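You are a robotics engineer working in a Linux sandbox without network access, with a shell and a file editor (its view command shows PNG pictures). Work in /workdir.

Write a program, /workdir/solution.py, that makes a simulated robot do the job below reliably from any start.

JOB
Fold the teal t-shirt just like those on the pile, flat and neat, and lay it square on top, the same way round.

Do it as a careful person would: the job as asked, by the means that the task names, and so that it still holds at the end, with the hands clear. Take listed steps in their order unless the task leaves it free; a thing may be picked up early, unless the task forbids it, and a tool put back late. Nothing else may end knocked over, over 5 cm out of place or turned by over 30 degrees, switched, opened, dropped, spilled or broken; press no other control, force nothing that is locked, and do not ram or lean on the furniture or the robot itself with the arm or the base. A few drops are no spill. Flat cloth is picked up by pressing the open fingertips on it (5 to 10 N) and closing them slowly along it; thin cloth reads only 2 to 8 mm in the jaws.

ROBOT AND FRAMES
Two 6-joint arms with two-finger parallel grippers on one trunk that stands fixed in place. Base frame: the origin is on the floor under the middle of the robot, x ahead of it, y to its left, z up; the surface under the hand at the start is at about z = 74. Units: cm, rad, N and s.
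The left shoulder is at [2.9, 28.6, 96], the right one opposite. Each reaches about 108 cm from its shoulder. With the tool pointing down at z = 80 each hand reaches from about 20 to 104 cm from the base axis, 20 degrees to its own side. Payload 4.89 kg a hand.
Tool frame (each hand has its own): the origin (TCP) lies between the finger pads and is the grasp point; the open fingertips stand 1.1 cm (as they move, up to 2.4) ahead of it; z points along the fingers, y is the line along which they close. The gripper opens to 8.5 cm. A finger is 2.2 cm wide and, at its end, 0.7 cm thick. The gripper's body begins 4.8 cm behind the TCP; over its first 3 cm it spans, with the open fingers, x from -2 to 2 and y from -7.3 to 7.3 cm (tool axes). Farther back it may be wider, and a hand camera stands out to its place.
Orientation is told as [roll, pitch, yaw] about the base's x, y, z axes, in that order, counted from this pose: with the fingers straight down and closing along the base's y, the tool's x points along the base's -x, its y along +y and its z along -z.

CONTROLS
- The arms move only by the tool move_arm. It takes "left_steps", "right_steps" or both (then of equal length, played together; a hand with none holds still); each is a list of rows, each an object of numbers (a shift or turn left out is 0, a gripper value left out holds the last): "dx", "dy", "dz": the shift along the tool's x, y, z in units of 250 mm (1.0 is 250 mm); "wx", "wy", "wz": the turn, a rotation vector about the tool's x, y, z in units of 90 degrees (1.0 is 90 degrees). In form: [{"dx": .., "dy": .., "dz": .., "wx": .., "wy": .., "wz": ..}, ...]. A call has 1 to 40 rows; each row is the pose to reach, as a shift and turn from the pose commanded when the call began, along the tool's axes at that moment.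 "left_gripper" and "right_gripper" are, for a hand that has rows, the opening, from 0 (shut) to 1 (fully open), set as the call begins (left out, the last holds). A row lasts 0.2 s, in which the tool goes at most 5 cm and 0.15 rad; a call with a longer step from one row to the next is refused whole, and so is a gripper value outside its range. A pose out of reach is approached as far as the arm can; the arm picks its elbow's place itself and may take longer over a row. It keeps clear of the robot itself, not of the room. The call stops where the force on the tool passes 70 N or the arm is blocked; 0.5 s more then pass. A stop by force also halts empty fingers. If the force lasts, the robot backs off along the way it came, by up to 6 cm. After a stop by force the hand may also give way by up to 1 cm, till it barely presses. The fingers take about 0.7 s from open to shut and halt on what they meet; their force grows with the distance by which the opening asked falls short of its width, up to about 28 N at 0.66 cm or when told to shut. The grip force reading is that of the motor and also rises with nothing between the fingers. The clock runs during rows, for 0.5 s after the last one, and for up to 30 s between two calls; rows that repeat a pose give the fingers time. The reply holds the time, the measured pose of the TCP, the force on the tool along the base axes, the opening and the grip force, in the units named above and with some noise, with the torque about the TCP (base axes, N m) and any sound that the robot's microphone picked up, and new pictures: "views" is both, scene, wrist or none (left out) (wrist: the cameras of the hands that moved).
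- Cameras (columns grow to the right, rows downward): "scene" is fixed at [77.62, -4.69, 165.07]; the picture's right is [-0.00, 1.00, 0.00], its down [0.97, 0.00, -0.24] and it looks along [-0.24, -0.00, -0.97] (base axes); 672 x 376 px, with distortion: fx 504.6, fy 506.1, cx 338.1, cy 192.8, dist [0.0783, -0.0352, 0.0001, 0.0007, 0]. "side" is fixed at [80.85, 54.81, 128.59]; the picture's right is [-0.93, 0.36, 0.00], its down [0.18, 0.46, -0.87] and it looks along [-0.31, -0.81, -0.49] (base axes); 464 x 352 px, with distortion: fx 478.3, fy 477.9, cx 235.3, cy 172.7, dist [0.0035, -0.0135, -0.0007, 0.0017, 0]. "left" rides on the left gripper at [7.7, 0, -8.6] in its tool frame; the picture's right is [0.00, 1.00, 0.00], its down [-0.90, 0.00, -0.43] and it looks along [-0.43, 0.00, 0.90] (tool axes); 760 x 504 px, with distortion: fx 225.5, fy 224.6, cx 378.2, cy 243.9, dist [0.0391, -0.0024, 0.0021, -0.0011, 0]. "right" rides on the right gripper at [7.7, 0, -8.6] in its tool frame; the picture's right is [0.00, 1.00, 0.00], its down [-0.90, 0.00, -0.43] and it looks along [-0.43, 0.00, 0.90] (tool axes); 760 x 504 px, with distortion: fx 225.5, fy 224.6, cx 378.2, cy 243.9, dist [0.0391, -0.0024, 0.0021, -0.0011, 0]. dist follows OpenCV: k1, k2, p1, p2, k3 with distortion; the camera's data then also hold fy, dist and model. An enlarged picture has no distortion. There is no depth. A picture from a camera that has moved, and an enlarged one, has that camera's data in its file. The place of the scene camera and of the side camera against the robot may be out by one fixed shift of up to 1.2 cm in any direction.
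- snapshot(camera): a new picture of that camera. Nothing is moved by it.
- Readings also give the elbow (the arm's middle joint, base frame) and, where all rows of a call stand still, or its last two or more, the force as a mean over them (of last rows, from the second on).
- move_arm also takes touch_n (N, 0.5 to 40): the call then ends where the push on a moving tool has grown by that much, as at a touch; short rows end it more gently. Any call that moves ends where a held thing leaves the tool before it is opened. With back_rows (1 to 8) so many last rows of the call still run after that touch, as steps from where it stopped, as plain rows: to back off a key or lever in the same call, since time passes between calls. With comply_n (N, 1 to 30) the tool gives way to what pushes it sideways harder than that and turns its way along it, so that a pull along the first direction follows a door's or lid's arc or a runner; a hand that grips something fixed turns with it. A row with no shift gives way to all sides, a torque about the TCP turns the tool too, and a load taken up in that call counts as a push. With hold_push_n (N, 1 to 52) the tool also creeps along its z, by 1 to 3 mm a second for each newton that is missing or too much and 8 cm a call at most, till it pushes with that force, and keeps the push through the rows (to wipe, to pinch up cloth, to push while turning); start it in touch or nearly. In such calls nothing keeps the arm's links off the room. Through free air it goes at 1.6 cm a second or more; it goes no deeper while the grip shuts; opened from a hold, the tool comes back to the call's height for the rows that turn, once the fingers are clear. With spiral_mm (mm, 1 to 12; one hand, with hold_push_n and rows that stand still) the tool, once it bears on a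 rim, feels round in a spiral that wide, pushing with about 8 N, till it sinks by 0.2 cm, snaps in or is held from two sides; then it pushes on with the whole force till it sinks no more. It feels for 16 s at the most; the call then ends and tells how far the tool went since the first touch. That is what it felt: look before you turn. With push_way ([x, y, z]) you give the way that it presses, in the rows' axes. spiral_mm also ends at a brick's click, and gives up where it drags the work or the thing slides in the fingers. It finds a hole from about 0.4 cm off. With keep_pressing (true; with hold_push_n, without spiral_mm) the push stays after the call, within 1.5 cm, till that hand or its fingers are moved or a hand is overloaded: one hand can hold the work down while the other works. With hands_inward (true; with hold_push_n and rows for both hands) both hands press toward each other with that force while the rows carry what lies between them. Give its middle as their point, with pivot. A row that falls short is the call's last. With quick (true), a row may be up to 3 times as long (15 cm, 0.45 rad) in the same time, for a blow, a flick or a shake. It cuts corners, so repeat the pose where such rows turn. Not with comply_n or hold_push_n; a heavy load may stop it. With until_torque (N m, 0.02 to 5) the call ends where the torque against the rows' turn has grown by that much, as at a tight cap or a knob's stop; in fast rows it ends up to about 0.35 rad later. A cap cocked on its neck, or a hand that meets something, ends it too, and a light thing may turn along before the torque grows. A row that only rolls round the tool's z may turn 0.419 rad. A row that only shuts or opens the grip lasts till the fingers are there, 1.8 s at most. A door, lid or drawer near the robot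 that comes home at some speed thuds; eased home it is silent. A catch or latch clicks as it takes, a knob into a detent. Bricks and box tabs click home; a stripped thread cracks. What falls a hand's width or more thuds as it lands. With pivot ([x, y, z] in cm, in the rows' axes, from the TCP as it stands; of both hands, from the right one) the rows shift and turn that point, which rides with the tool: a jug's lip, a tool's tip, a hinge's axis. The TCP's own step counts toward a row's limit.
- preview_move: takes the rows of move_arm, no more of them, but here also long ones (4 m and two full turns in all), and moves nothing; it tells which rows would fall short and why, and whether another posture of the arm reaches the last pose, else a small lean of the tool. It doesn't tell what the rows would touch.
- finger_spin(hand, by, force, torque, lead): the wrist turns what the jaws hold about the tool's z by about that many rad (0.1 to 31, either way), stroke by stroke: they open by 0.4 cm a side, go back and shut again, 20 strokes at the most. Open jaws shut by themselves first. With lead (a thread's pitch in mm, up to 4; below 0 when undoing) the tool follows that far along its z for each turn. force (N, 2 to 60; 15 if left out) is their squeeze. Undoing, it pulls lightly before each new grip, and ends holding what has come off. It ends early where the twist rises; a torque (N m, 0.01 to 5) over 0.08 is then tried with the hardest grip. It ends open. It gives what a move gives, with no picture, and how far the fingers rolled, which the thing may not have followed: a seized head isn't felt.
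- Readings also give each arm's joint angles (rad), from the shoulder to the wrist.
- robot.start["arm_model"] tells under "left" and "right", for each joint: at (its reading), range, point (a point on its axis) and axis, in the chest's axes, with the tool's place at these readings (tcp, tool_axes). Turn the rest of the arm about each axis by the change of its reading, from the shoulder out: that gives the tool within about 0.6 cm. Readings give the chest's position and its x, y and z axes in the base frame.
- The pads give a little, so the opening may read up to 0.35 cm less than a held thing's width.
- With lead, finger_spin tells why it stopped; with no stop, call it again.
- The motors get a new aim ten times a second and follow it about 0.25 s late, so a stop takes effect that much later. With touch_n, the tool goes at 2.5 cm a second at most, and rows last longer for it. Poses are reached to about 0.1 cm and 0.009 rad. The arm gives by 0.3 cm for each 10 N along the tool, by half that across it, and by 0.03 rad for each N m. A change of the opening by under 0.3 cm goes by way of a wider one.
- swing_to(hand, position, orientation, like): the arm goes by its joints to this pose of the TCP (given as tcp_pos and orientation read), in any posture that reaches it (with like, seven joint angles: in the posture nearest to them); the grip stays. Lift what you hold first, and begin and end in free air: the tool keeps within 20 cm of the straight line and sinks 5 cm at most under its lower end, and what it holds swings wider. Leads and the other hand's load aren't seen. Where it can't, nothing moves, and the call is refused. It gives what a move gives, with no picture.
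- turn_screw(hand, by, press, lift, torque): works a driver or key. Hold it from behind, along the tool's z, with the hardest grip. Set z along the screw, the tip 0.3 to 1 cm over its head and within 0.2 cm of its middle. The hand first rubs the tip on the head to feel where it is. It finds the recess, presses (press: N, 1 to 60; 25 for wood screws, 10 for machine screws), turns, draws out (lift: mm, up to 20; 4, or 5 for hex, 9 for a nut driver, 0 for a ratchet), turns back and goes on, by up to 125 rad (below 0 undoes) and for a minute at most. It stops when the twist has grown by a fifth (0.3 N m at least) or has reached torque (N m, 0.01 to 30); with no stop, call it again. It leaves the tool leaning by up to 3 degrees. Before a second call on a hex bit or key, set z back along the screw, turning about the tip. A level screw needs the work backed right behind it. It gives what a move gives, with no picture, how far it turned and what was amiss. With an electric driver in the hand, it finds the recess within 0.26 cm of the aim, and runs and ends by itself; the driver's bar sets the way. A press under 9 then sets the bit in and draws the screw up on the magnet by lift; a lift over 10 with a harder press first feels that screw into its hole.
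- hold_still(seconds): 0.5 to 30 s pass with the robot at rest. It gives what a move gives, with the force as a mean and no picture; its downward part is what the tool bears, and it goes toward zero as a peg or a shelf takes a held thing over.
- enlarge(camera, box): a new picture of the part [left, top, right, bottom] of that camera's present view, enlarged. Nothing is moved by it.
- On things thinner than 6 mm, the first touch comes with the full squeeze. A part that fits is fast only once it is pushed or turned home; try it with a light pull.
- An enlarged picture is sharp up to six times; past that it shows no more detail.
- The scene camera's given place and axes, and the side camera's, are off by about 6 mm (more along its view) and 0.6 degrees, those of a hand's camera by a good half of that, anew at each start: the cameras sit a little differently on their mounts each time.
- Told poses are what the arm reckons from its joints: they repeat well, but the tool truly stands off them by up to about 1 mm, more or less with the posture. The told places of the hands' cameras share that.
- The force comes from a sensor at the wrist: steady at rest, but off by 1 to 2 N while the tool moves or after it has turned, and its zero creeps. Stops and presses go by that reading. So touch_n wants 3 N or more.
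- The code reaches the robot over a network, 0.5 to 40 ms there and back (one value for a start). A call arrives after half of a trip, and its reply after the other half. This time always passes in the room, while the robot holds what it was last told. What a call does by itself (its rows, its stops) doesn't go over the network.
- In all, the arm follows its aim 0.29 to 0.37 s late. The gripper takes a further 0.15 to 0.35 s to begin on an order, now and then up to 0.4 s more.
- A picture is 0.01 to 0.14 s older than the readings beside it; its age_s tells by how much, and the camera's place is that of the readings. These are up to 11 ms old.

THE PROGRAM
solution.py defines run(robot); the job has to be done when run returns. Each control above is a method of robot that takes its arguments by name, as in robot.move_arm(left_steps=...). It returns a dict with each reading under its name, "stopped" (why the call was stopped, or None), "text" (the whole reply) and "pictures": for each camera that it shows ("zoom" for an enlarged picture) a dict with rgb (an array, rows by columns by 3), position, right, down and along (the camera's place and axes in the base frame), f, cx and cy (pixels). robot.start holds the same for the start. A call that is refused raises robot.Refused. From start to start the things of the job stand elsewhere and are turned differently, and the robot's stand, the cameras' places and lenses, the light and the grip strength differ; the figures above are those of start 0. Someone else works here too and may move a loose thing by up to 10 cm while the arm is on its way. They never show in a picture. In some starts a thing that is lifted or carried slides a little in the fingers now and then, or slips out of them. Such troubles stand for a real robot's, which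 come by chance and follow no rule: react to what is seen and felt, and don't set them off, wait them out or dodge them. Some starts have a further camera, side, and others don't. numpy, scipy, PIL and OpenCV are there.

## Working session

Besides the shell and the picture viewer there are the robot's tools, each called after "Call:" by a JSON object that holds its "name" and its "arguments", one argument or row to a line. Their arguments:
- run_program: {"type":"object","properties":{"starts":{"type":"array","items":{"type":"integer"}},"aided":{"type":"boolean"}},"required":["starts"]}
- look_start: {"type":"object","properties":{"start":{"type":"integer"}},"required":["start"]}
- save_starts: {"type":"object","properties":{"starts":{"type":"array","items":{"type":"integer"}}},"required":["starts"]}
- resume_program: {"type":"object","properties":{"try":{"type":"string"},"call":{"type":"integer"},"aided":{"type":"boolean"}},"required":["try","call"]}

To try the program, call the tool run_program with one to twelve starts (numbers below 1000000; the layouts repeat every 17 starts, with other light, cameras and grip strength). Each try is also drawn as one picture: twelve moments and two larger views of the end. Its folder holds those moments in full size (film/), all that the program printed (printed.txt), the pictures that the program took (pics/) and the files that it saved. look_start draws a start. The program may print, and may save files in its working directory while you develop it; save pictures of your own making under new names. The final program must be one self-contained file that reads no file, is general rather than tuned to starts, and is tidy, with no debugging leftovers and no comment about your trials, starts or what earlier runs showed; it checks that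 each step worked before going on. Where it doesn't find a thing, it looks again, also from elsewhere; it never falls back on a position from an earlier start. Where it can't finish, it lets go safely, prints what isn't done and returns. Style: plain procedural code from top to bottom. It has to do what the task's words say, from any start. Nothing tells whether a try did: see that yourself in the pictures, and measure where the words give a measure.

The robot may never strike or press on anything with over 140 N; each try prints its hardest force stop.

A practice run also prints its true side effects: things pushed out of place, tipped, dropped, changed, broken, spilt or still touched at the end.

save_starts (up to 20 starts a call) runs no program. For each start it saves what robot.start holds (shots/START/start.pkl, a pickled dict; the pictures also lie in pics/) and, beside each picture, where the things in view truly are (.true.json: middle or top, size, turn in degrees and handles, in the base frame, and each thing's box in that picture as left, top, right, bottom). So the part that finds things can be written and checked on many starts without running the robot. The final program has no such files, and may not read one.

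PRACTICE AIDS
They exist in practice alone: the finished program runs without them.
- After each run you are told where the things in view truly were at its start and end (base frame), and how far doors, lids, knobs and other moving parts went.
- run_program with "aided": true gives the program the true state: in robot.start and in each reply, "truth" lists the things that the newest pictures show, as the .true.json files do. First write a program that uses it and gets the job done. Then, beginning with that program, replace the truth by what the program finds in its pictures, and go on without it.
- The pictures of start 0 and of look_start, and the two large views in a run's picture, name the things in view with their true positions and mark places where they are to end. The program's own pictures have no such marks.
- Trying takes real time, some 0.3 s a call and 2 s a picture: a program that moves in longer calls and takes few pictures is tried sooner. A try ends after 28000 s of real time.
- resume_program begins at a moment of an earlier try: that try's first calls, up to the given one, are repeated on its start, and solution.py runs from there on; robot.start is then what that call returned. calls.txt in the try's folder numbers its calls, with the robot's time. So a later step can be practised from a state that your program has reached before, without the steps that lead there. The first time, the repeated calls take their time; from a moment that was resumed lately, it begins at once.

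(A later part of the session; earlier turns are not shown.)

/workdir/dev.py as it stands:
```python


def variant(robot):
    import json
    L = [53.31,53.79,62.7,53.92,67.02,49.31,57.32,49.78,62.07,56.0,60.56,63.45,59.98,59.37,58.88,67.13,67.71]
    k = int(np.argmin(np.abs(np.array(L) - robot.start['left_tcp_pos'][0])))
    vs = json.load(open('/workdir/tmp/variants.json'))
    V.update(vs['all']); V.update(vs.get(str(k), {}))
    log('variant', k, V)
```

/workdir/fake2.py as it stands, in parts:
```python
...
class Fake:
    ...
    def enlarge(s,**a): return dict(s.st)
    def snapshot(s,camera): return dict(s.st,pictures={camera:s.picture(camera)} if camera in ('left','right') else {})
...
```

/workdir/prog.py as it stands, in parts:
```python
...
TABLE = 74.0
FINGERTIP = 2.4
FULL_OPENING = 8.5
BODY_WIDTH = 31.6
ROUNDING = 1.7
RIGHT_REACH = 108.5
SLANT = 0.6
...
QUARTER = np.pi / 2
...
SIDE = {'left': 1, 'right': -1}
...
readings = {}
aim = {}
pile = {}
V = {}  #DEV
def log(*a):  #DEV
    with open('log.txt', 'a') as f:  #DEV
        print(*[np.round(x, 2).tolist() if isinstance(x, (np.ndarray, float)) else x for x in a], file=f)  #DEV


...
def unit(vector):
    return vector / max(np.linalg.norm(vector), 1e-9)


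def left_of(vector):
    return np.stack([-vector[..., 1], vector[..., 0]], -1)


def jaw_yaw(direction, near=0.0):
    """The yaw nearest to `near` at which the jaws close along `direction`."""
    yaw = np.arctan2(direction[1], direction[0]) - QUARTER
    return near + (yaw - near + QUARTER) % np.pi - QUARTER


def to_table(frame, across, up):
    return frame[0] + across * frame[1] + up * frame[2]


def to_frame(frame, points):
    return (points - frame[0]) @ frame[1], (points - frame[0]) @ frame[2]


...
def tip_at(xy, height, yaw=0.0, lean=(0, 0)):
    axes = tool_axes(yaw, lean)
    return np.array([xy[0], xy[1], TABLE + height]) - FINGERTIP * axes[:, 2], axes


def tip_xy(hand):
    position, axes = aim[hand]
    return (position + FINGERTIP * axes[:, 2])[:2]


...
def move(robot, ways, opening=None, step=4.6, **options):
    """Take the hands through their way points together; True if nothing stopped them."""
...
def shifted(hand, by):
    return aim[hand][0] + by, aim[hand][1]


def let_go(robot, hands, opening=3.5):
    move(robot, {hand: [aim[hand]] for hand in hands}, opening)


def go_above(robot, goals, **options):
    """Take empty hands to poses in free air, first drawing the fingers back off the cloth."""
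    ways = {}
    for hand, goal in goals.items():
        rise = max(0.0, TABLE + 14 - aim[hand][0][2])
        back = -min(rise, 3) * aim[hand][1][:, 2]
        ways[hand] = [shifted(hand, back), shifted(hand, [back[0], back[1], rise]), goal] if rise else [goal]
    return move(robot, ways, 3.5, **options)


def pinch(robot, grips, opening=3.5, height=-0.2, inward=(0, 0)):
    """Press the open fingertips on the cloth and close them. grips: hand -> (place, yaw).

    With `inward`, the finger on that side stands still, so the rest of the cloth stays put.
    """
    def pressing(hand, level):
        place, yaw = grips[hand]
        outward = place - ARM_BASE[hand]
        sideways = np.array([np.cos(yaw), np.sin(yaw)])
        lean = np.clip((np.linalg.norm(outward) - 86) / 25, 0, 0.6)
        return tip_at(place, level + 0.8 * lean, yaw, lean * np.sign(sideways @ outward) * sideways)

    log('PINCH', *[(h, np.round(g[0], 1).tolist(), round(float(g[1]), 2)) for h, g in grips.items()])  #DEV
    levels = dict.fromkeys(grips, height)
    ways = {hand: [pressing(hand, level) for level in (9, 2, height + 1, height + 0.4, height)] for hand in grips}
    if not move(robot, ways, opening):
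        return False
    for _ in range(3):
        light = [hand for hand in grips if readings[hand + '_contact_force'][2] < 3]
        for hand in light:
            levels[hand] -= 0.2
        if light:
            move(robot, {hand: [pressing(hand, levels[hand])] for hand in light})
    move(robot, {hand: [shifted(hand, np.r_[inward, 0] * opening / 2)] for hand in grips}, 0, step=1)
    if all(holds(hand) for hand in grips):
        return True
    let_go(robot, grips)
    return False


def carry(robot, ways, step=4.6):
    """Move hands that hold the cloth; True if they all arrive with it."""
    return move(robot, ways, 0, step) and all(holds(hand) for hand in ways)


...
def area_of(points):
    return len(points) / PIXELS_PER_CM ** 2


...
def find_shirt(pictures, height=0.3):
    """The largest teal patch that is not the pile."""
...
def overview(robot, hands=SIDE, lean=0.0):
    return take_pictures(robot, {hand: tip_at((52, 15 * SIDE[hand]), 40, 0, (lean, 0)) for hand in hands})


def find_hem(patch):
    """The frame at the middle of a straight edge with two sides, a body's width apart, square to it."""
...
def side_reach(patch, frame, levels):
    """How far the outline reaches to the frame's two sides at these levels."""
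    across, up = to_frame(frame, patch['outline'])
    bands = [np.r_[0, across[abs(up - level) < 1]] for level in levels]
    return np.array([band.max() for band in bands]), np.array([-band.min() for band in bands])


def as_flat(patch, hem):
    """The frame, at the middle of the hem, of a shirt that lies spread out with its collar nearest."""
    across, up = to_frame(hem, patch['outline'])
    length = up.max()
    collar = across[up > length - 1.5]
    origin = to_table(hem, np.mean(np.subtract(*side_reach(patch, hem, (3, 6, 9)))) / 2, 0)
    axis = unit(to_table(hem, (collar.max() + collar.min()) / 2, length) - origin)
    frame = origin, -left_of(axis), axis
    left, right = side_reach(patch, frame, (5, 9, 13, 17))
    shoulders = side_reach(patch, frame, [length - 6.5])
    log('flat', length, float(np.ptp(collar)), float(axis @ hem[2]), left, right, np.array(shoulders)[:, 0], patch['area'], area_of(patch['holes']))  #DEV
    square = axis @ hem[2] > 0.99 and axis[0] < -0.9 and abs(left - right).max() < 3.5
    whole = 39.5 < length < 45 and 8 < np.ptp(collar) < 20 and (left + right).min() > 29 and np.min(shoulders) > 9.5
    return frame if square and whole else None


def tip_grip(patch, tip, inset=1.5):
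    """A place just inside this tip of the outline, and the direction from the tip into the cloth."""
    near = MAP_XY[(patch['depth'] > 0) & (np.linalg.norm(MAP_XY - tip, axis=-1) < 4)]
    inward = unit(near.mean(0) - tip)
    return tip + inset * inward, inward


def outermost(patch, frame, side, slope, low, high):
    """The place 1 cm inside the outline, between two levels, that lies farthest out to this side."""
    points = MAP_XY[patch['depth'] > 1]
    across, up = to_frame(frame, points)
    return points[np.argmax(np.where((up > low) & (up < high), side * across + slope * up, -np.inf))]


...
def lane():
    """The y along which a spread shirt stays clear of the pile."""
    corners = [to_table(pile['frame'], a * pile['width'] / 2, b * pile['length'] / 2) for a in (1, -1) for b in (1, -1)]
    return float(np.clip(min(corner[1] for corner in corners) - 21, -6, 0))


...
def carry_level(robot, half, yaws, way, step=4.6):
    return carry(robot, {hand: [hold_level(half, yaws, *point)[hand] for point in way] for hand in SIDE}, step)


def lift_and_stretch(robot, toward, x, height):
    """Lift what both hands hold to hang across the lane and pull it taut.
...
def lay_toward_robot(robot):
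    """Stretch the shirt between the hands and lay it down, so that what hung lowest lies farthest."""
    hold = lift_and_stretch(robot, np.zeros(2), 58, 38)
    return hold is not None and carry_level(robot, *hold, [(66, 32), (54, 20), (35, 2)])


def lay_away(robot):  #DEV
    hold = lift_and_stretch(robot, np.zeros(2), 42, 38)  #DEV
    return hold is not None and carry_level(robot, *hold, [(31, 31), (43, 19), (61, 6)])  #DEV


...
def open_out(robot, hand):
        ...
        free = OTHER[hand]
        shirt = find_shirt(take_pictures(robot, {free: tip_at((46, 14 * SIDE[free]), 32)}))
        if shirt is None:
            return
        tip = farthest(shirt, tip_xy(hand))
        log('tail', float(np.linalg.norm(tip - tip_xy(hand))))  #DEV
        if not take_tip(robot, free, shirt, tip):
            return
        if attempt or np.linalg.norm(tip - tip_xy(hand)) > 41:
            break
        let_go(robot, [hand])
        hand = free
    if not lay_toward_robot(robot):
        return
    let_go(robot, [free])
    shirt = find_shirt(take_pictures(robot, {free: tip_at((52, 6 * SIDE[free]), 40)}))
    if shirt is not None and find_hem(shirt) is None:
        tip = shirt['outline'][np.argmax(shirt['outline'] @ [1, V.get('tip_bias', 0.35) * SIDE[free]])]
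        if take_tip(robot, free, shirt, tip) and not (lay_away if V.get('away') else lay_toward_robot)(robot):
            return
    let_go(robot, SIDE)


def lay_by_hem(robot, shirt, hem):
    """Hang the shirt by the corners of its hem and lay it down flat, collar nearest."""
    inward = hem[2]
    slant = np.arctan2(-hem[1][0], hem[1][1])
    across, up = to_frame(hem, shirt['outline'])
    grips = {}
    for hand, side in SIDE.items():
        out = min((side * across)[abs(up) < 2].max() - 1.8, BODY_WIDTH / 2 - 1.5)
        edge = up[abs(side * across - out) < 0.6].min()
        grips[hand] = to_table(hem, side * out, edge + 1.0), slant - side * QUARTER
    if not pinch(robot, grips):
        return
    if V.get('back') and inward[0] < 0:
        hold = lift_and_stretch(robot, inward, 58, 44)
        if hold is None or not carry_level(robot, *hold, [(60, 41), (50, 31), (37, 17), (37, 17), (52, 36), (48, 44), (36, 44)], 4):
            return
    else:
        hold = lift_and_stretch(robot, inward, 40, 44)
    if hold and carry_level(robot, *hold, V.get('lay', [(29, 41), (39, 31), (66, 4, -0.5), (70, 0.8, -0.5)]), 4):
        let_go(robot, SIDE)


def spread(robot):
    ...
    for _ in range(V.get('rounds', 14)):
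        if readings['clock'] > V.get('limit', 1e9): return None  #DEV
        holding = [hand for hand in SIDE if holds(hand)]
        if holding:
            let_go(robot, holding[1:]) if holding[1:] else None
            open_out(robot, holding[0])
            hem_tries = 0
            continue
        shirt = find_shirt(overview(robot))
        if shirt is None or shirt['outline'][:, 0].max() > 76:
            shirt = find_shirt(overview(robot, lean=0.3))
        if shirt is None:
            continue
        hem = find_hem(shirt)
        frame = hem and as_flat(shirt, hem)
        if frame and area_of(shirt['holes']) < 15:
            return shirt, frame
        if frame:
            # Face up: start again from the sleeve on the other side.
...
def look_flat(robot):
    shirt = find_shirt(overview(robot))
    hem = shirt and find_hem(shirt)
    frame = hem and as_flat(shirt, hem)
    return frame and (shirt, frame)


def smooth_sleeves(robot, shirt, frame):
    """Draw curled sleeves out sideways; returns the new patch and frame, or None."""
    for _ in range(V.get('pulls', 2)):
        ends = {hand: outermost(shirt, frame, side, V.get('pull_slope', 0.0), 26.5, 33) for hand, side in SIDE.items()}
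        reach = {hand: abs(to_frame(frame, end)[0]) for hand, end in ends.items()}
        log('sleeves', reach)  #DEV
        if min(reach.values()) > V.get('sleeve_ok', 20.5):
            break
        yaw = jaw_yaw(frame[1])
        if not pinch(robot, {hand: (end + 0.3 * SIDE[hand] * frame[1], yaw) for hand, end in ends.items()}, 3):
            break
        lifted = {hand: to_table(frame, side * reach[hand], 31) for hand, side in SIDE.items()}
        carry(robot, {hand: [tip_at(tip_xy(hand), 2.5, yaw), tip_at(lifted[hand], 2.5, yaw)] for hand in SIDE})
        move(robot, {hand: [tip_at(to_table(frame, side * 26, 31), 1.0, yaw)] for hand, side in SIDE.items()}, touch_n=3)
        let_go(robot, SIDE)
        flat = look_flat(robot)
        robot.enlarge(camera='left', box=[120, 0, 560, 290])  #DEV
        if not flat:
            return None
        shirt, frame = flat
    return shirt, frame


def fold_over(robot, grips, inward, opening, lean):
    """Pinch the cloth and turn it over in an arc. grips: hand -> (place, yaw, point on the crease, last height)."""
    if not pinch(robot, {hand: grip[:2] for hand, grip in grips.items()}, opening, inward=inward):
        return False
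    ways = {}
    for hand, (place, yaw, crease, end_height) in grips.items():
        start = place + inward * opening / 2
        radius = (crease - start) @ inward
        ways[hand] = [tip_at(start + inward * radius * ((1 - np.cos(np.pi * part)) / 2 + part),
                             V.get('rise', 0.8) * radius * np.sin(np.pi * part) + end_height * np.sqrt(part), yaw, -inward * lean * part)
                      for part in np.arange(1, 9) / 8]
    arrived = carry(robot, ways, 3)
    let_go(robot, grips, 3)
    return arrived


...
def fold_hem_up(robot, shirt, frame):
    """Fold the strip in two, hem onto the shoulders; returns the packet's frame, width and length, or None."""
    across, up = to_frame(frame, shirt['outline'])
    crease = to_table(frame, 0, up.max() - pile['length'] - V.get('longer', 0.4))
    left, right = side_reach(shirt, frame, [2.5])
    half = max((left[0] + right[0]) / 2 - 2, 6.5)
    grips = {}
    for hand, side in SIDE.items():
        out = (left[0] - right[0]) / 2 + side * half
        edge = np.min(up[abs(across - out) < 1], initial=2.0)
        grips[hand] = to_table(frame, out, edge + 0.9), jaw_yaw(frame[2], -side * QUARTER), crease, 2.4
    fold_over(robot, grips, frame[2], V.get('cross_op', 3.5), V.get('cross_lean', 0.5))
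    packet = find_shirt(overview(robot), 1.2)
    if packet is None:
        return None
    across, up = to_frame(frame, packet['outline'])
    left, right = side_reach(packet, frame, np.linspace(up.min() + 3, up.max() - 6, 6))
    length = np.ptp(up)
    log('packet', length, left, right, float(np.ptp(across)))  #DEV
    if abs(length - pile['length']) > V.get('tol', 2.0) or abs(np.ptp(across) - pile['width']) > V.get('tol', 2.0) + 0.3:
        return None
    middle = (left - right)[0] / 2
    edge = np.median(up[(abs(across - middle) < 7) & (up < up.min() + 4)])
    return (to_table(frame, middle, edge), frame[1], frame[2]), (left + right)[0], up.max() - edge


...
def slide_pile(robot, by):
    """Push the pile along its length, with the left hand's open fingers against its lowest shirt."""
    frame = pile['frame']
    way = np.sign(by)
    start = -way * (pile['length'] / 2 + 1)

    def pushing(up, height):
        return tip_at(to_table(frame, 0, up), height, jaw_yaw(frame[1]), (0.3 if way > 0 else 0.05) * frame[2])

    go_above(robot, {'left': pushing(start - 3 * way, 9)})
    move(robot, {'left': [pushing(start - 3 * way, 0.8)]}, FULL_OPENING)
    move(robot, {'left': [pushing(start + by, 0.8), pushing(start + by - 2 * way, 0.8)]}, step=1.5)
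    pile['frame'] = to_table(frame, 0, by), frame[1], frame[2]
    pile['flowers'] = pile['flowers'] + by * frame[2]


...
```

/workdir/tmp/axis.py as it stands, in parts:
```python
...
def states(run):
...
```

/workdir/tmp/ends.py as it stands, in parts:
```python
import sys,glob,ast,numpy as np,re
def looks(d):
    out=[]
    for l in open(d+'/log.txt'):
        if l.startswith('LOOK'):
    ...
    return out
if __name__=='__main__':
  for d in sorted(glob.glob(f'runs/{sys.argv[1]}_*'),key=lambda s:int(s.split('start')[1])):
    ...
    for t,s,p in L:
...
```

```bash
cd /workdir && python3 - <<'E'
s=open('prog.py').read()
def rep(a,b):
    global s
    assert s.count(a)==1,(s.count(a),a)
    s=s.replace(a,b)
# frame from the body's sides and the shoulders
i=s.index('def as_flat'); j=s.index('def tip_grip')
s=s[:i]+'''def as_flat(patch, hem):
    """The frame, at the middle of the hem, of a shirt that lies spread out with its collar nearest."""
    length = to_frame(hem, patch['outline'])[1].max()
    levels = np.array([3, 7, 11, 15, 19, length - 4.5, length - 3.5])
    left, right = side_reach(patch, hem, levels)
    line, misfit = np.polyfit(levels, (left - right) / 2, 1, full=True)[:2]
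    axis = unit(hem[2] + line[0] * hem[1])
    log('flat', length, line, misfit, left, right, patch['area'], area_of(patch['holes']))  #DEV
    square = abs(line[0]) < 0.12 and axis[0] < -0.9 and misfit[0] < 4
    whole = SHIRT_LENGTH - 3.5 < length < SHIRT_LENGTH + 3 and (left + right)[:5].min() > BODY_WIDTH - 2.5
    return (to_table(hem, line[1], 0), -left_of(axis), axis) if square and whole and patch['area'] > 1200 else None


'''+s[j:]
rep("BODY_WIDTH = 31.6\n","BODY_WIDTH = 31.6\nSHIRT_LENGTH = 42.0\n")
# pinch starts by rising
rep('''def go_above(robot, goals, **options):
    """Take empty hands to poses in free air, first drawing the fingers back off the cloth."""
    ways = {}
    for hand, goal in goals.items():
        rise = max(0.0, TABLE + 14 - aim[hand][0][2])
        back = -min(rise, 3) * aim[hand][1][:, 2]
        ways[hand] = [shifted(hand, back), shifted(hand, [back[0], back[1], rise]), goal] if rise else [goal]
    return move(robot, ways, 3.5, **options)
''','''def way_off_the_cloth(hand):
    """Draw the fingers back along themselves, then up."""
    rise = max(0.0, TABLE + 14 - aim[hand][0][2])
    back = -min(rise, 3) * aim[hand][1][:, 2]
    return [shifted(hand, back), shifted(hand, [back[0], back[1], rise])] if rise else []


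def go_above(robot, goals, **options):
    """Take empty hands to poses in free air."""
    return move(robot, {hand: way_off_the_cloth(hand) + [goal] for hand, goal in goals.items()}, 3.5, **options)
''')
rep('''    levels = dict.fromkeys(grips, height)
    ways =''','''    if any(way_off_the_cloth(hand) for hand in grips):
        go_above(robot, {hand: pressing(hand, 14) for hand in grips})
    levels = dict.fromkeys(grips, height)
    ways =''')
rep("np.linalg.norm(tip - tip_xy(hand)) > 41:","np.linalg.norm(tip - tip_xy(hand)) > 38:")
rep("    if not lay_toward_robot(robot):\n        return\n","    lay = lay_away if V.get('away') else lay_toward_robot\n    if not lay(robot):\n        return\n")
rep("@ [1, V.get('tip_bias', 0.35) * SIDE[free]])]","@ [-1 if V.get('away') else 1, V.get('tip_bias', 0.35) * SIDE[free]])]")
rep("not (lay_away if V.get('away') else lay_toward_robot)(robot):","not lay(robot):")
rep("[(31, 31), (43, 19), (61, 6)]","[(30, 31), (42, 19), (60, 6)]")
rep("min(corner[1] for corner in corners) - 21, -6, 0)","min(corner[1] for corner in corners) - 23, -6, 0)")
rep('''    if V.get('back') and inward[0] < 0:
        hold = lift_and_stretch(robot, inward, 58, 44)
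        if hold is None or not carry_level(robot, *hold, [(60, 41), (50, 31), (37, 17), (37, 17), (52, 36), (48, 44), (36, 44)], 4):
            return
    else:
        hold = lift_and_stretch(robot, inward, 40, 44)
''','''    hold = lift_and_stretch(robot, inward, 40, V.get('hang', 44))
    if V.get('film'): robot.snapshot(camera='scene')  #DEV
''')
i=s.index('def smooth_sleeves'); j=s.index('def fold_over')
s=s[:i]+'''def smooth_sleeves(robot, shirt, frame):
    """Draw the sleeves out sideways, which also smooths the shoulders; returns the new patch and frame, or None."""
    for _ in range(V.get('pulls', 1)):
        ends = {hand: outermost(shirt, frame, side, V.get('pull_slope', 0.3), 28, 34) for hand, side in SIDE.items()}
        reach = {hand: abs(to_frame(frame, end)[0]) for hand, end in ends.items()}
        log('sleeves', *[np.array(to_frame(frame, end)) for end in ends.values()])  #DEV
        yaw = jaw_yaw(frame[1])
        if pinch(robot, {hand: (end, yaw) for hand, end in ends.items()}, 3.5):
            low = V.get('pull_h', 1.2)
            ways = {hand: [tip_at(end, low, yaw), tip_at(end + SIDE[hand] * max(25 - reach[hand], 1.5) * frame[1], low, yaw)]
                    for hand, end in ends.items()}
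            carry(robot, {hand: way[:1] for hand, way in ways.items()})
            move(robot, {hand: way[1:] for hand, way in ways.items()}, touch_n=3)
            let_go(robot, SIDE)
        flat = look_flat(robot)
        robot.enlarge(camera='left', box=[120, 0, 560, 290])  #DEV
        if not flat:
            return None
        shirt, frame = flat
    if V.get('drag'):  #DEV
        grips = {hand: (to_table(frame, side * (BODY_WIDTH / 2 - 1.8), 1.0), jaw_yaw(frame[2], -side * QUARTER)) for hand, side in SIDE.items()}  #DEV
        if pinch(robot, grips):  #DEV
            carry(robot, {hand: [tip_at(g[0] - 1 * frame[2], 1.2, g[1]), tip_at(g[0] - 4.5 * frame[2], 0.8, g[1])] for hand, g in grips.items()}, 2)  #DEV
            let_go(robot, SIDE)  #DEV
        flat = look_flat(robot)  #DEV
        robot.enlarge(camera='left', box=[120, 0, 560, 290])  #DEV
        return flat  #DEV
    return shirt, frame


'''+s[j:]
rep("up.max() - pile['length'] - V.get('longer', 0.4))","SHIRT_LENGTH - pile['length'] - V.get('longer', 0.4))")
rep('''        return tip_at(to_table(frame, 0, up), height, jaw_yaw(frame[1]), (0.3 if way > 0 else 0.05) * frame[2])
''','''        position, axes = tip_at(to_table(frame, 0, up), height, jaw_yaw(frame[1]), (0.55 if way > 0 else 0.05) * frame[2])
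        return position + (FINGERTIP - OPEN_FINGERTIP) * axes[:, 2], axes
''')
rep("FINGERTIP = 2.4\n","FINGERTIP = 2.4\nOPEN_FINGERTIP = 1.1\n")
rep('''    go_above(robot, {'left': pushing(start - 3 * way, 9)})
    move(robot, {'left': [pushing(start - 3 * way, 0.8)]}, FULL_OPENING)
    move(robot, {'left': [pushing(start + by, 0.8), pushing(start + by - 2 * way, 0.8)]}, step=1.5)
''','''    low = 0.9 if way > 0 else 0.4
    go_above(robot, {'left': pushing(start - 3 * way, 12)})
    move(robot, {'left': [pushing(start - 3 * way, 8)]}, FULL_OPENING)
    move(robot, {'left': [pushing(start - 3 * way, low), pushing(start + by, low), pushing(start + by - 3 * way, low)]}, step=1.5)
''')
# use the survey's pictures for the first look
rep('''        shirt = find_shirt(overview(robot))
        if shirt is None or shirt['outline'][:, 0].max() > 76:
''','''        shirt = find_shirt(overview(robot)) if readings['clock'] > 12 else None
        if shirt is None or shirt['outline'][:, 0].max() > 76:
''')
open('prog.py','w').write(s)
import json
v={"all":{"tol":6,"limit":115,"film":1,"away":1}}
for k in (0,4,7,13): v[str(k)]={"pulls":0}
for k in (1,3,10): v[str(k)]={"pulls":1}
for k in (8,12): v[str(k)]={"pulls":1,"drag":1}
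for k in (2,16): v[str(k)]={"away":0,"pulls":1,"drag":1}
for k in (9,): v[str(k)]={"away":0,"pulls":1}
json.dump(v,open('tmp/variants.json','w'))
E
cat prog.py dev.py exp.py > solution.py; python3 fake2.py 0,9,2,16 2>&1 | tail -20; python3 - <<'E'
import sys; sys.path.insert(0,'tmp')
from axis import *
for k,n,ps,t in states('020'):
    s=P.find_shirt(ps)
    if s is None or s['area']<900: continue
    hem=P.find_hem(s)
    if not hem: continue
    out=[]; P.log=lambda *a:out.append(a)
    f=P.as_flat(s,hem); print(k,n,f is not None,round(out[0][1],1),out[0][2].round(2),out[0][3].round(1),int(s['area']))
E
```

```text
side 81.50000000000003
0 35 calls
side 91.50000000000004
9 41 calls
done 160.50000000000009
2 69 calls
call 69 stage 10 right short by 4.5 [ 83.  40. 101.] [ 0.61  1.52  0.03  2.79  1.19 -1.49]
call 70 stage 10 right short by 4.4 [66. 33. 81.] [ 0.65  1.19  1.07  3.15  1.16 -1.38]
done 181.60000000000008
16 78 calls
0 026 False 31.3 [-0.09  0.86] [2.1] 1018
0 038 True 39.7 [-0.03  0.13] [0.3] 1325
0 050 True 41.6 [-0.   -0.04] [0.] 1393
0 059 True 40.3 [ 0.05 -0.02] [0.4] 1347
1 026 False 31.1 [-0.11  0.93] [2.2] 994
1 036 True 42.5 [-0.01  0.03] [0.] 1360
2 026 False 30.1 [-0.12  0.95] [3.4] 970
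2 036 True 41.3 [ 0.01 -0.14] [0.1] 1362
2 046 True 40.6 [-0.01  0.39] [0.1] 1347
3 026 False 32.2 [-0.08  0.7 ] [2.8] 1004
3 036 True 41.7 [ 0.   -0.03] [0.3] 1342
3 045 True 40.7 [ 0.04 -0.49] [0.4] 1348
4 026 False 32.7 [-0.1   0.84] [2.4] 1014
4 039 True 39.5 [-0.08  0.65] [0.2] 1281
4 052 True 41.8 [-0.02  0.39] [0.] 1344
4 061 False 38.0 [ 0.02 -0.37] [0.8] 1222
7 041 False 30.3 [-0.06  0.63] [0.3] 1002
7 053 True 41.5 [-0.05  0.26] [0.4] 1323
7 062 True 40.4 [ 0.01 -0.18] [0.1] 1315
7 071 True 38.9 [-0.1   1.08] [1.1] 1281
8 026 False 31.9 [-0.1   1.12] [2.1] 998
8 036 True 40.7 [-0.01  0.34] [0.1] 1325
8 046 True 41.7 [-0.01 -0.19] [0.] 1347
8 055 True 39.4 [-0.11  0.68] [0.7] 1261
9 027 False 31.7 [-0.07  0.73] [2.8] 1012
9 037 True 41.3 [0.   0.11] [0.] 1393
9 048 True 41.6 [-0.01  0.32] [0.] 1366
9 057 True 39.3 [0.01 0.07] [0.5] 1303
10 041 False 38.9 [-0.19  1.92] [8.5] 1094
10 052 True 41.2 [ 0.   -0.25] [0.1] 1301
10 061 True 40.0 [-0.01  0.36] [0.1] 1292
13 043 False 30.2 [-0.08  0.37] [0.5] 998
13 056 True 39.9 [-0.01  0.23] [0.1] 1317
14 027 False 31.9 [-0.09  0.64] [2.3] 1012
14 037 True 41.4 [-0.01  0.22] [0.1] 1328
14 047 True 41.6 [-0.01  0.06] [0.2] 1324
14 056 True 40.8 [-0.01 -0.  ] [0.1] 1350
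16 026 False 32.7 [-0.08  0.57] [1.5] 1021
16 036 True 41.7 [0.   0.09] [0.1] 1341
16 045 True 40.6 [-0.04  0.61] [0.1] 1346
```

Call:
{"name": "run_program", "arguments": {
  "starts": [0,4,7,13,1,3,10,8,12,2,16,9],
  "aided": true
}}

```text
start 0: the program ran to its end; ended at 153 s after 61 calls; force stops 0; side effects: none; picture: runs/021_start0/film.png
truly, at the start (base frame, cm): teal t-shirt middle [74.3, -4.2, 76.2], its own corners (two of the hem, then the upper outer ends) [[79.4, -3.5, 74.5], [77.6, -4.4, 74.2], [70.5, 1.5, 74.1], [82.7, -12.0, 74.1]], the middle of its top edge [69.5, -8.6, 74.2], 23% lying open; shirt basket middle [75.5, -49.2, 77.0], turned -93.0 degrees; folded teal t-shirt middle [74.4, 35.5, 77.1], turned -89.0 degrees; folded teal t-shirt middle [75.4, 35.9, 75.0], turned -91.0 degrees
truly, at the end (base frame, cm): teal t-shirt middle [72.1, 35.6, 79.4], its own corners (two of the hem, then the upper outer ends) [[77.9, 39.3, 79.0], [79.2, 29.2, 78.6], [78.4, 30.4, 80.2], [78.1, 36.0, 78.9]], the middle of its top edge [85.4, 34.7, 78.6], 33% lying open; folded teal t-shirt middle [73.6, 34.9, 77.1], turned -91.0 degrees; folded teal t-shirt middle [75.2, 35.6, 75.0], turned -92.0 degrees; shirt basket middle [75.5, -49.2, 77.0], turned -93.0 degrees
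done 152.9

start 4: the program ran to its end; ended at 139 s after 52 calls; force stops 0; side effects: none; picture: runs/021_start4/film.png
truly, at the start (base frame, cm): teal t-shirt middle [74.3, 5.8, 76.2], its own corners (two of the hem, then the upper outer ends) [[79.4, 6.5, 74.5], [77.6, 5.6, 74.2], [70.5, 11.5, 74.1], [82.7, -2.0, 74.1]], the middle of its top edge [69.5, 1.4, 74.2], 23% lying open; folded teal t-shirt middle [76.2, 45.7, 77.1], turned -98.0 degrees; folded teal t-shirt middle [77.2, 45.3, 75.0], turned -100.0 degrees
truly, at the end (base frame, cm): teal t-shirt middle [52.9, 3.1, 74.8], its own corners (two of the hem, then the upper outer ends) [[35.1, -13.2, 74.1], [35.4, 16.9, 75.3], [60.5, 21.7, 74.1], [55.7, -19.4, 74.3]], the middle of its top edge [53.5, 5.6, 74.6], 62% lying open; folded teal t-shirt middle [76.2, 45.7, 77.1], turned -98.0 degrees; shirt basket middle [80.7, -42.0, 77.0], turned -104.0 degrees; folded teal t-shirt middle [77.2, 45.3, 75.0], turned -100.0 degrees
not flat

start 7: the program ran to its end; ended at 156 s after 61 calls; force stops 0; side effects: none; picture: runs/021_start7/film.png
truly, at the start (base frame, cm): teal t-shirt middle [74.3, 5.8, 76.2], its own corners (two of the hem, then the upper outer ends) [[79.4, 6.5, 74.5], [77.6, 5.6, 74.2], [70.5, 11.5, 74.1], [82.7, -2.0, 74.1]], the middle of its top edge [69.5, 1.4, 74.2], 23% lying open; folded teal t-shirt middle [66.6, 40.9, 77.1], turned -114.0 degrees; folded teal t-shirt middle [67.5, 41.3, 75.0], turned -117.0 degrees; shirt basket middle [74.9, -41.3, 77.0], turned -82.0 degrees
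truly, at the end (base frame, cm): teal t-shirt middle [61.2, 40.9, 79.5], its own corners (two of the hem, then the upper outer ends) [[71.8, 41.5, 78.6], [66.0, 34.9, 79.2], [66.3, 36.6, 80.1], [66.9, 38.1, 80.4]], the middle of its top edge [71.7, 35.5, 78.3], 31% lying open; folded teal t-shirt middle [61.5, 40.7, 77.1], turned -118.0 degrees; folded teal t-shirt middle [65.4, 41.3, 75.0], turned -119.0 degrees; shirt basket middle [74.9, -41.3, 77.0], turned -82.0 degrees
done 155.9

start 13: the program ran to its end; ended at 125 s after 45 calls; force stops 0; side effects: none; picture: runs/021_start13/film.png
truly, at the start (base frame, cm): teal t-shirt middle [69.3, 5.8, 76.2], its own corners (two of the hem, then the upper outer ends) [[74.4, 6.5, 74.5], [72.6, 5.6, 74.2], [65.5, 11.5, 74.1], [77.7, -2.0, 74.1]], the middle of its top edge [64.5, 1.4, 74.2], 23% lying open; folded teal t-shirt middle [60.9, 33.8, 77.1], turned -105.0 degrees; folded teal t-shirt middle [61.8, 33.8, 75.0], turned -107.0 degrees
truly, at the end (base frame, cm): teal t-shirt middle [53.2, 0.5, 74.9], its own corners (two of the hem, then the upper outer ends) [[34.5, -15.4, 74.2], [33.8, 13.6, 74.2], [59.4, 21.2, 74.1], [60.8, -20.9, 74.1]], the middle of its top edge [55.8, 3.9, 74.6], 64% lying open; folded teal t-shirt middle [60.9, 33.8, 77.1], turned -105.0 degrees; folded teal t-shirt middle [61.8, 33.8, 75.0], turned -107.0 degrees; shirt basket middle [78.9, -39.3, 77.0], turned -81.0 degrees
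not flat

start 1: the program ran to its end; ended at 182 s after 77 calls; force stops 0; side effects: none; picture: runs/021_start1/film.png
truly, at the start (base frame, cm): teal t-shirt middle [69.3, 5.8, 76.2], its own corners (two of the hem, then the upper outer ends) [[74.4, 6.5, 74.5], [72.6, 5.6, 74.2], [65.5, 11.5, 74.1], [77.7, -2.0, 74.1]], the middle of its top edge [64.5, 1.4, 74.2], 23% lying open; shirt basket middle [72.2, -39.6, 77.0], turned -80.0 degrees; folded teal t-shirt middle [80.0, 44.5, 77.1], turned -68.0 degrees; folded teal t-shirt middle [80.8, 45.3, 75.0], turned -71.0 degrees
truly, at the end (base frame, cm): teal t-shirt middle [75.3, 43.8, 79.5], its own corners (two of the hem, then the upper outer ends) [[78.8, 52.0, 78.6], [84.0, 42.6, 78.5], [81.6, 44.6, 80.5], [80.4, 48.8, 78.9]], the middle of its top edge [85.6, 50.6, 78.3], 31% lying open; folded teal t-shirt middle [77.4, 44.6, 77.1], turned -57.0 degrees; folded teal t-shirt middle [76.1, 44.5, 75.0], turned -58.0 degrees; shirt basket middle [72.2, -39.6, 77.0], turned -80.0 degrees
done 182.1

start 3: the program ran to its end; ended at 150 s after 53 calls; force stops 0; side effects: none; picture: runs/021_start3/film.png
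truly, at the start (base frame, cm): teal t-shirt middle [69.3, -4.2, 76.2], its own corners (two of the hem, then the upper outer ends) [[74.4, -3.5, 74.5], [72.6, -4.4, 74.2], [65.5, 1.5, 74.1], [77.7, -12.0, 74.1]], the middle of its top edge [64.5, -8.6, 74.2], 23% lying open; shirt basket middle [77.4, -48.0, 77.0], turned -110.0 degrees; folded teal t-shirt middle [72.1, 29.9, 77.1], turned -121.0 degrees; folded teal t-shirt middle [73.0, 30.2, 75.0], turned -124.0 degrees
truly, at the end (base frame, cm): teal t-shirt middle [53.1, -3.8, 74.8], its own corners (two of the hem, then the upper outer ends) [[34.2, -18.9, 74.4], [35.2, 10.4, 74.7], [60.9, 15.8, 74.1], [59.8, -26.5, 75.8]], the middle of its top edge [64.2, -1.5, 74.2], 66% lying open; folded teal t-shirt middle [72.1, 29.9, 77.1], turned -121.0 degrees; folded teal t-shirt middle [73.0, 30.2, 75.0], turned -124.0 degrees; shirt basket middle [77.4, -48.0, 77.0], turned -110.0 degrees
not flat

start 10: the program ran to its end; ended at 169 s after 67 calls; force stops 0; side effects: tee is still touched; picture: runs/021_start10/film.png
truly, at the start (base frame, cm): teal t-shirt middle [69.3, 5.8, 76.2], its own corners (two of the hem, then the upper outer ends) [[74.4, 6.5, 74.5], [72.6, 5.6, 74.2], [65.5, 11.5, 74.1], [77.7, -2.0, 74.1]], the middle of its top edge [64.5, 1.4, 74.2], 23% lying open; folded teal t-shirt middle [62.8, 37.4, 77.1], turned -61.0 degrees; folded teal t-shirt middle [63.4, 37.8, 75.0], turned -64.0 degrees; shirt basket middle [71.9, -41.5, 77.0], turned -106.0 degrees
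truly, at the end (base frame, cm): teal t-shirt middle [64.1, 37.3, 79.5], its own corners (two of the hem, then the upper outer ends) [[71.4, 42.8, 78.6], [71.9, 34.9, 79.3], [68.0, 38.6, 80.3], [67.4, 44.6, 80.1]], the middle of its top edge [74.4, 42.6, 76.0], 32% lying open; folded teal t-shirt middle [62.8, 37.4, 77.1], turned -61.0 degrees; folded teal t-shirt middle [63.4, 37.8, 75.0], turned -64.0 degrees; shirt basket middle [71.9, -41.5, 77.0], turned -106.0 degrees
not neat 169.1

start 8: the program ran to its end; ended at 197 s after 83 calls; force stops 0; side effects: none; picture: runs/021_start8/film.png
truly, at the start (base frame, cm): teal t-shirt middle [69.3, 5.8, 76.2], its own corners (two of the hem, then the upper outer ends) [[74.4, 6.5, 74.5], [72.6, 5.6, 74.2], [65.5, 11.5, 74.1], [77.7, -2.0, 74.1]], the middle of its top edge [64.5, 1.4, 74.2], 23% lying open; folded teal t-shirt middle [71.3, 43.9, 77.1], turned -70.0 degrees; folded teal t-shirt middle [72.1, 44.8, 75.0], turned -72.0 degrees; shirt basket middle [72.5, -43.5, 77.0], turned -90.0 degrees
truly, at the end (base frame, cm): teal t-shirt middle [68.0, 40.2, 79.3], its own corners (two of the hem, then the upper outer ends) [[75.0, 45.5, 80.2], [76.0, 38.1, 80.0], [73.6, 42.7, 80.5], [73.4, 40.2, 81.4]], the middle of its top edge [78.3, 44.5, 78.3], 29% lying open; folded teal t-shirt middle [70.3, 41.9, 77.1], turned -66.0 degrees; folded teal t-shirt middle [70.5, 42.3, 75.0], turned -69.0 degrees; shirt basket middle [72.5, -43.5, 77.0], turned -90.0 degrees
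done 197.3

start 12: the program ran to its end; ended at 180 s after 73 calls; force stops 0; side effects: none; picture: runs/021_start12/film.png
truly, at the start (base frame, cm): teal t-shirt middle [69.3, 0.8, 76.2], its own corners (two of the hem, then the upper outer ends) [[74.4, 1.5, 74.5], [72.6, 0.6, 74.2], [65.5, 6.5, 74.1], [77.7, -7.0, 74.1]], the middle of its top edge [64.5, -3.6, 74.2], 23% lying open; folded teal t-shirt middle [70.5, 28.4, 77.1], turned -73.0 degrees; folded teal t-shirt middle [71.5, 29.5, 75.0], turned -75.0 degrees
truly, at the end (base frame, cm): teal t-shirt middle [67.9, 27.9, 79.3], its own corners (two of the hem, then the upper outer ends) [[74.1, 35.2, 79.1], [76.3, 25.2, 79.0], [71.8, 31.7, 79.7], [73.2, 24.9, 79.9]], the middle of its top edge [79.9, 32.1, 78.3], 31% lying open; folded teal t-shirt middle [70.3, 28.3, 77.1], turned -73.0 degrees; folded teal t-shirt middle [71.2, 29.4, 75.0], turned -76.0 degrees
done 180.1

start 2: the program ran to its end; ended at 174 s after 73 calls; force stops 0; side effects: none; picture: runs/021_start2/film.png
truly, at the start (base frame, cm): teal t-shirt middle [69.3, 0.8, 76.2], its own corners (two of the hem, then the upper outer ends) [[74.4, 1.5, 74.5], [72.6, 0.6, 74.2], [65.5, 6.5, 74.1], [77.7, -7.0, 74.1]], the middle of its top edge [64.5, -3.6, 74.2], 23% lying open; folded teal t-shirt middle [61.9, 40.0, 77.1], turned -78.0 degrees; folded teal t-shirt middle [63.0, 41.2, 75.0], turned -81.0 degrees; shirt basket middle [74.1, -41.8, 77.0], turned -86.0 degrees
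truly, at the end (base frame, cm): teal t-shirt middle [59.9, 40.2, 79.3], its own corners (two of the hem, then the upper outer ends) [[66.4, 48.0, 78.7], [67.5, 36.8, 79.0], [64.4, 42.4, 78.7], [66.0, 38.3, 79.3]], the middle of its top edge [72.4, 43.3, 78.3], 32% lying open; folded teal t-shirt middle [61.8, 39.9, 77.1], turned -78.0 degrees; folded teal t-shirt middle [62.9, 41.1, 75.0], turned -81.0 degrees; purple fabric square middle [45.7, 76.3, 75.9], its own corners [[35.8, 77.4, 74.1], [43.6, 74.4, 74.1], [55.4, 69.9, 74.1], [48.2, 74.7, 76.5]], 22% lying open; shirt basket middle [74.1, -41.8, 77.0], turned -86.0 degrees
done 174.4

start 16: the program ran to its end; ended at 197 s after 83 calls; force stops 0; side effects: none; picture: runs/021_start16/film.png
truly, at the start (base frame, cm): teal t-shirt middle [69.3, 5.8, 76.2], its own corners (two of the hem, then the upper outer ends) [[74.4, 6.5, 74.5], [72.6, 5.6, 74.2], [65.5, 11.5, 74.1], [77.7, -2.0, 74.1]], the middle of its top edge [64.5, 1.4, 74.2], 23% lying open; folded teal t-shirt middle [71.9, 44.5, 77.1], turned -67.0 degrees; folded teal t-shirt middle [72.6, 45.2, 75.0], turned -69.0 degrees; shirt basket middle [72.7, -38.3, 77.0], turned -72.0 degrees
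truly, at the end (base frame, cm): teal t-shirt middle [68.2, 42.9, 79.5], its own corners (two of the hem, then the upper outer ends) [[74.5, 50.7, 79.4], [76.4, 43.8, 78.8], [68.9, 45.4, 78.6], [73.7, 41.6, 79.8]], the middle of its top edge [78.4, 49.0, 78.3], 29% lying open; folded teal t-shirt middle [70.0, 44.0, 77.1], turned -62.0 degrees; folded teal t-shirt middle [69.7, 44.1, 75.0], turned -64.0 degrees; shirt basket middle [72.7, -38.3, 77.0], turned -72.0 degrees
done 196.9

start 9: the program ran to its end; ended at 100 s after 41 calls; force stops 0; side effects: none; picture: runs/021_start9/film.png
truly, at the start (base frame, cm): teal t-shirt middle [69.3, 5.8, 76.2], its own corners (two of the hem, then the upper outer ends) [[74.4, 6.5, 74.5], [72.6, 5.6, 74.2], [65.5, 11.5, 74.1], [77.7, -2.0, 74.1]], the middle of its top edge [64.5, 1.4, 74.2], 23% lying open; folded teal t-shirt middle [77.8, 37.1, 77.1], turned -110.0 degrees; shirt basket middle [72.6, -37.9, 77.0], turned -70.0 degrees; folded teal t-shirt middle [78.7, 37.4, 75.0], turned -113.0 degrees
truly, at the end (base frame, cm): teal t-shirt middle [49.8, -6.2, 74.7], its own corners (two of the hem, then the upper outer ends) [[70.7, 3.9, 75.7], [72.2, -14.8, 74.7], [43.3, -20.6, 74.2], [41.7, -10.9, 75.3]], the middle of its top edge [30.3, -6.5, 74.2], 67% lying open; shirt basket middle [72.6, -37.9, 77.0], turned -70.0 degrees
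side 99.8
```

```bash
cd /workdir; python3 story.py 021 0,4,7,13,3 3.4 2,None; cp tmp/a.png tmp/a1.png; python3 story.py 021 1,10,8,12 3.4 2,None; cp tmp/a.png tmp/a2.png; python3 story.py 021 2,16,9 3.4 2,None; cp tmp/a.png tmp/a3.png; python3 tmp/ends.py 021
```

```text
021_start0 152.9 pk [('22.01', '20.66')] neck [11.8, 0.0] 78.6 corners [[-11.4, 10.4], [-10.8, -9.1], [9.6, -9.6], [8.3, 11.2]] hem [[4.2, 4.5], [5.7, -5.6]] top 82.1 pile [73.6, 34.9] -91.0
021_start1 170.8 pk [('21.44', '20.04')] neck [9.5, 0.7] 78.3 corners [[-12.1, 9.3], [-12.0, -9.3], [8.0, -8.0], [6.4, 11.0]] hem [[4.5, 5.6], [3.9, -5.1]] top 81.9 pile [67.4, 38.7] -67.0
021_start1 182.1 pk [('21.44', '20.04')] neck [10.1, 0.6] 78.3 corners [[-11.5, 9.3], [-11.6, -9.2], [8.4, -8.2], [7.1, 10.9]] hem [[5.2, 5.4], [4.4, -5.3]] top 81.9 pile [77.4, 44.6] -57.0
021_start2 174.4 pk [('22.68', '19.34')] neck [11.1, 1.1] 78.3 corners [[-12.3, 9.7], [-11.5, -8.5], [9.9, -9.8], [9.7, 9.8]] hem [[6.2, 7.0], [4.9, -4.2]] top 81.3 pile [61.8, 39.9] -78.0
021_start7 155.9 pk [('22.73', '19.46')] neck [11.4, 0.2] 78.3 corners [[-9.9, -9.1], [10.2, -9.5], [8.8, 11.8], [-9.3, 8.3]] hem [[8.7, 5.5], [6.7, -3.0]] top 81.6 pile [61.5, 40.7] -118.0
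021_start8 187.3 pk [('22.41', '18.54')] neck [10.6, -0.6] 78.3 corners [[-9.3, 9.5], [-10.0, -9.0], [9.3, -10.0], [9.3, 10.1]] hem [[7.7, 1.3], [5.6, -5.4]] top 82.1 pile [62.0, 37.5] -73.0
021_start8 197.3 pk [('22.41', '18.54')] neck [8.4, -0.9] 78.3 corners [[-11.6, 9.3], [-12.5, -8.2], [7.0, -10.1], [7.5, 9.9]] hem [[5.8, 1.4], [3.7, -5.8]] top 82.1 pile [70.3, 41.9] -66.0
021_start10 169.1 pk [('22.6', '20.64')] neck [12.7, -1.1] 76.0 corners [[-6.7, 8.7], [-9.2, -10.4], [12.0, -8.8], [10.5, 11.5]] hem [[10.1, 0.6], [6.7, -6.6]] top 82.3 pile [62.8, 37.4] -61.0
021_start12 180.1 pk [('23.35', '19.03')] neck [10.3, 0.8] 78.3 corners [[-11.8, 9.8], [-12.1, -9.1], [9.9, -8.2], [8.9, 9.6]] hem [[5.7, 5.5], [4.8, -4.7]] top 81.4 pile [70.3, 28.3] -73.0
021_start16 186.4 pk [('22.11', '18.5')] neck [9.3, 0.4] 78.3 corners [[-10.9, 8.5], [-11.8, -8.6], [9.9, -7.4], [8.1, 9.3]] hem [[6.7, 3.8], [5.1, -3.2]] top 81.6 pile [63.6, 40.4] -65.0
021_start16 196.9 pk [('22.11', '18.5')] neck [9.8, 0.5] 78.3 corners [[-10.2, 8.8], [-11.2, -8.9], [10.4, -7.3], [8.2, 9.4]] hem [[7.1, 3.8], [5.6, -3.2]] top 82.7 pile [70.0, 44.0] -62.0
```

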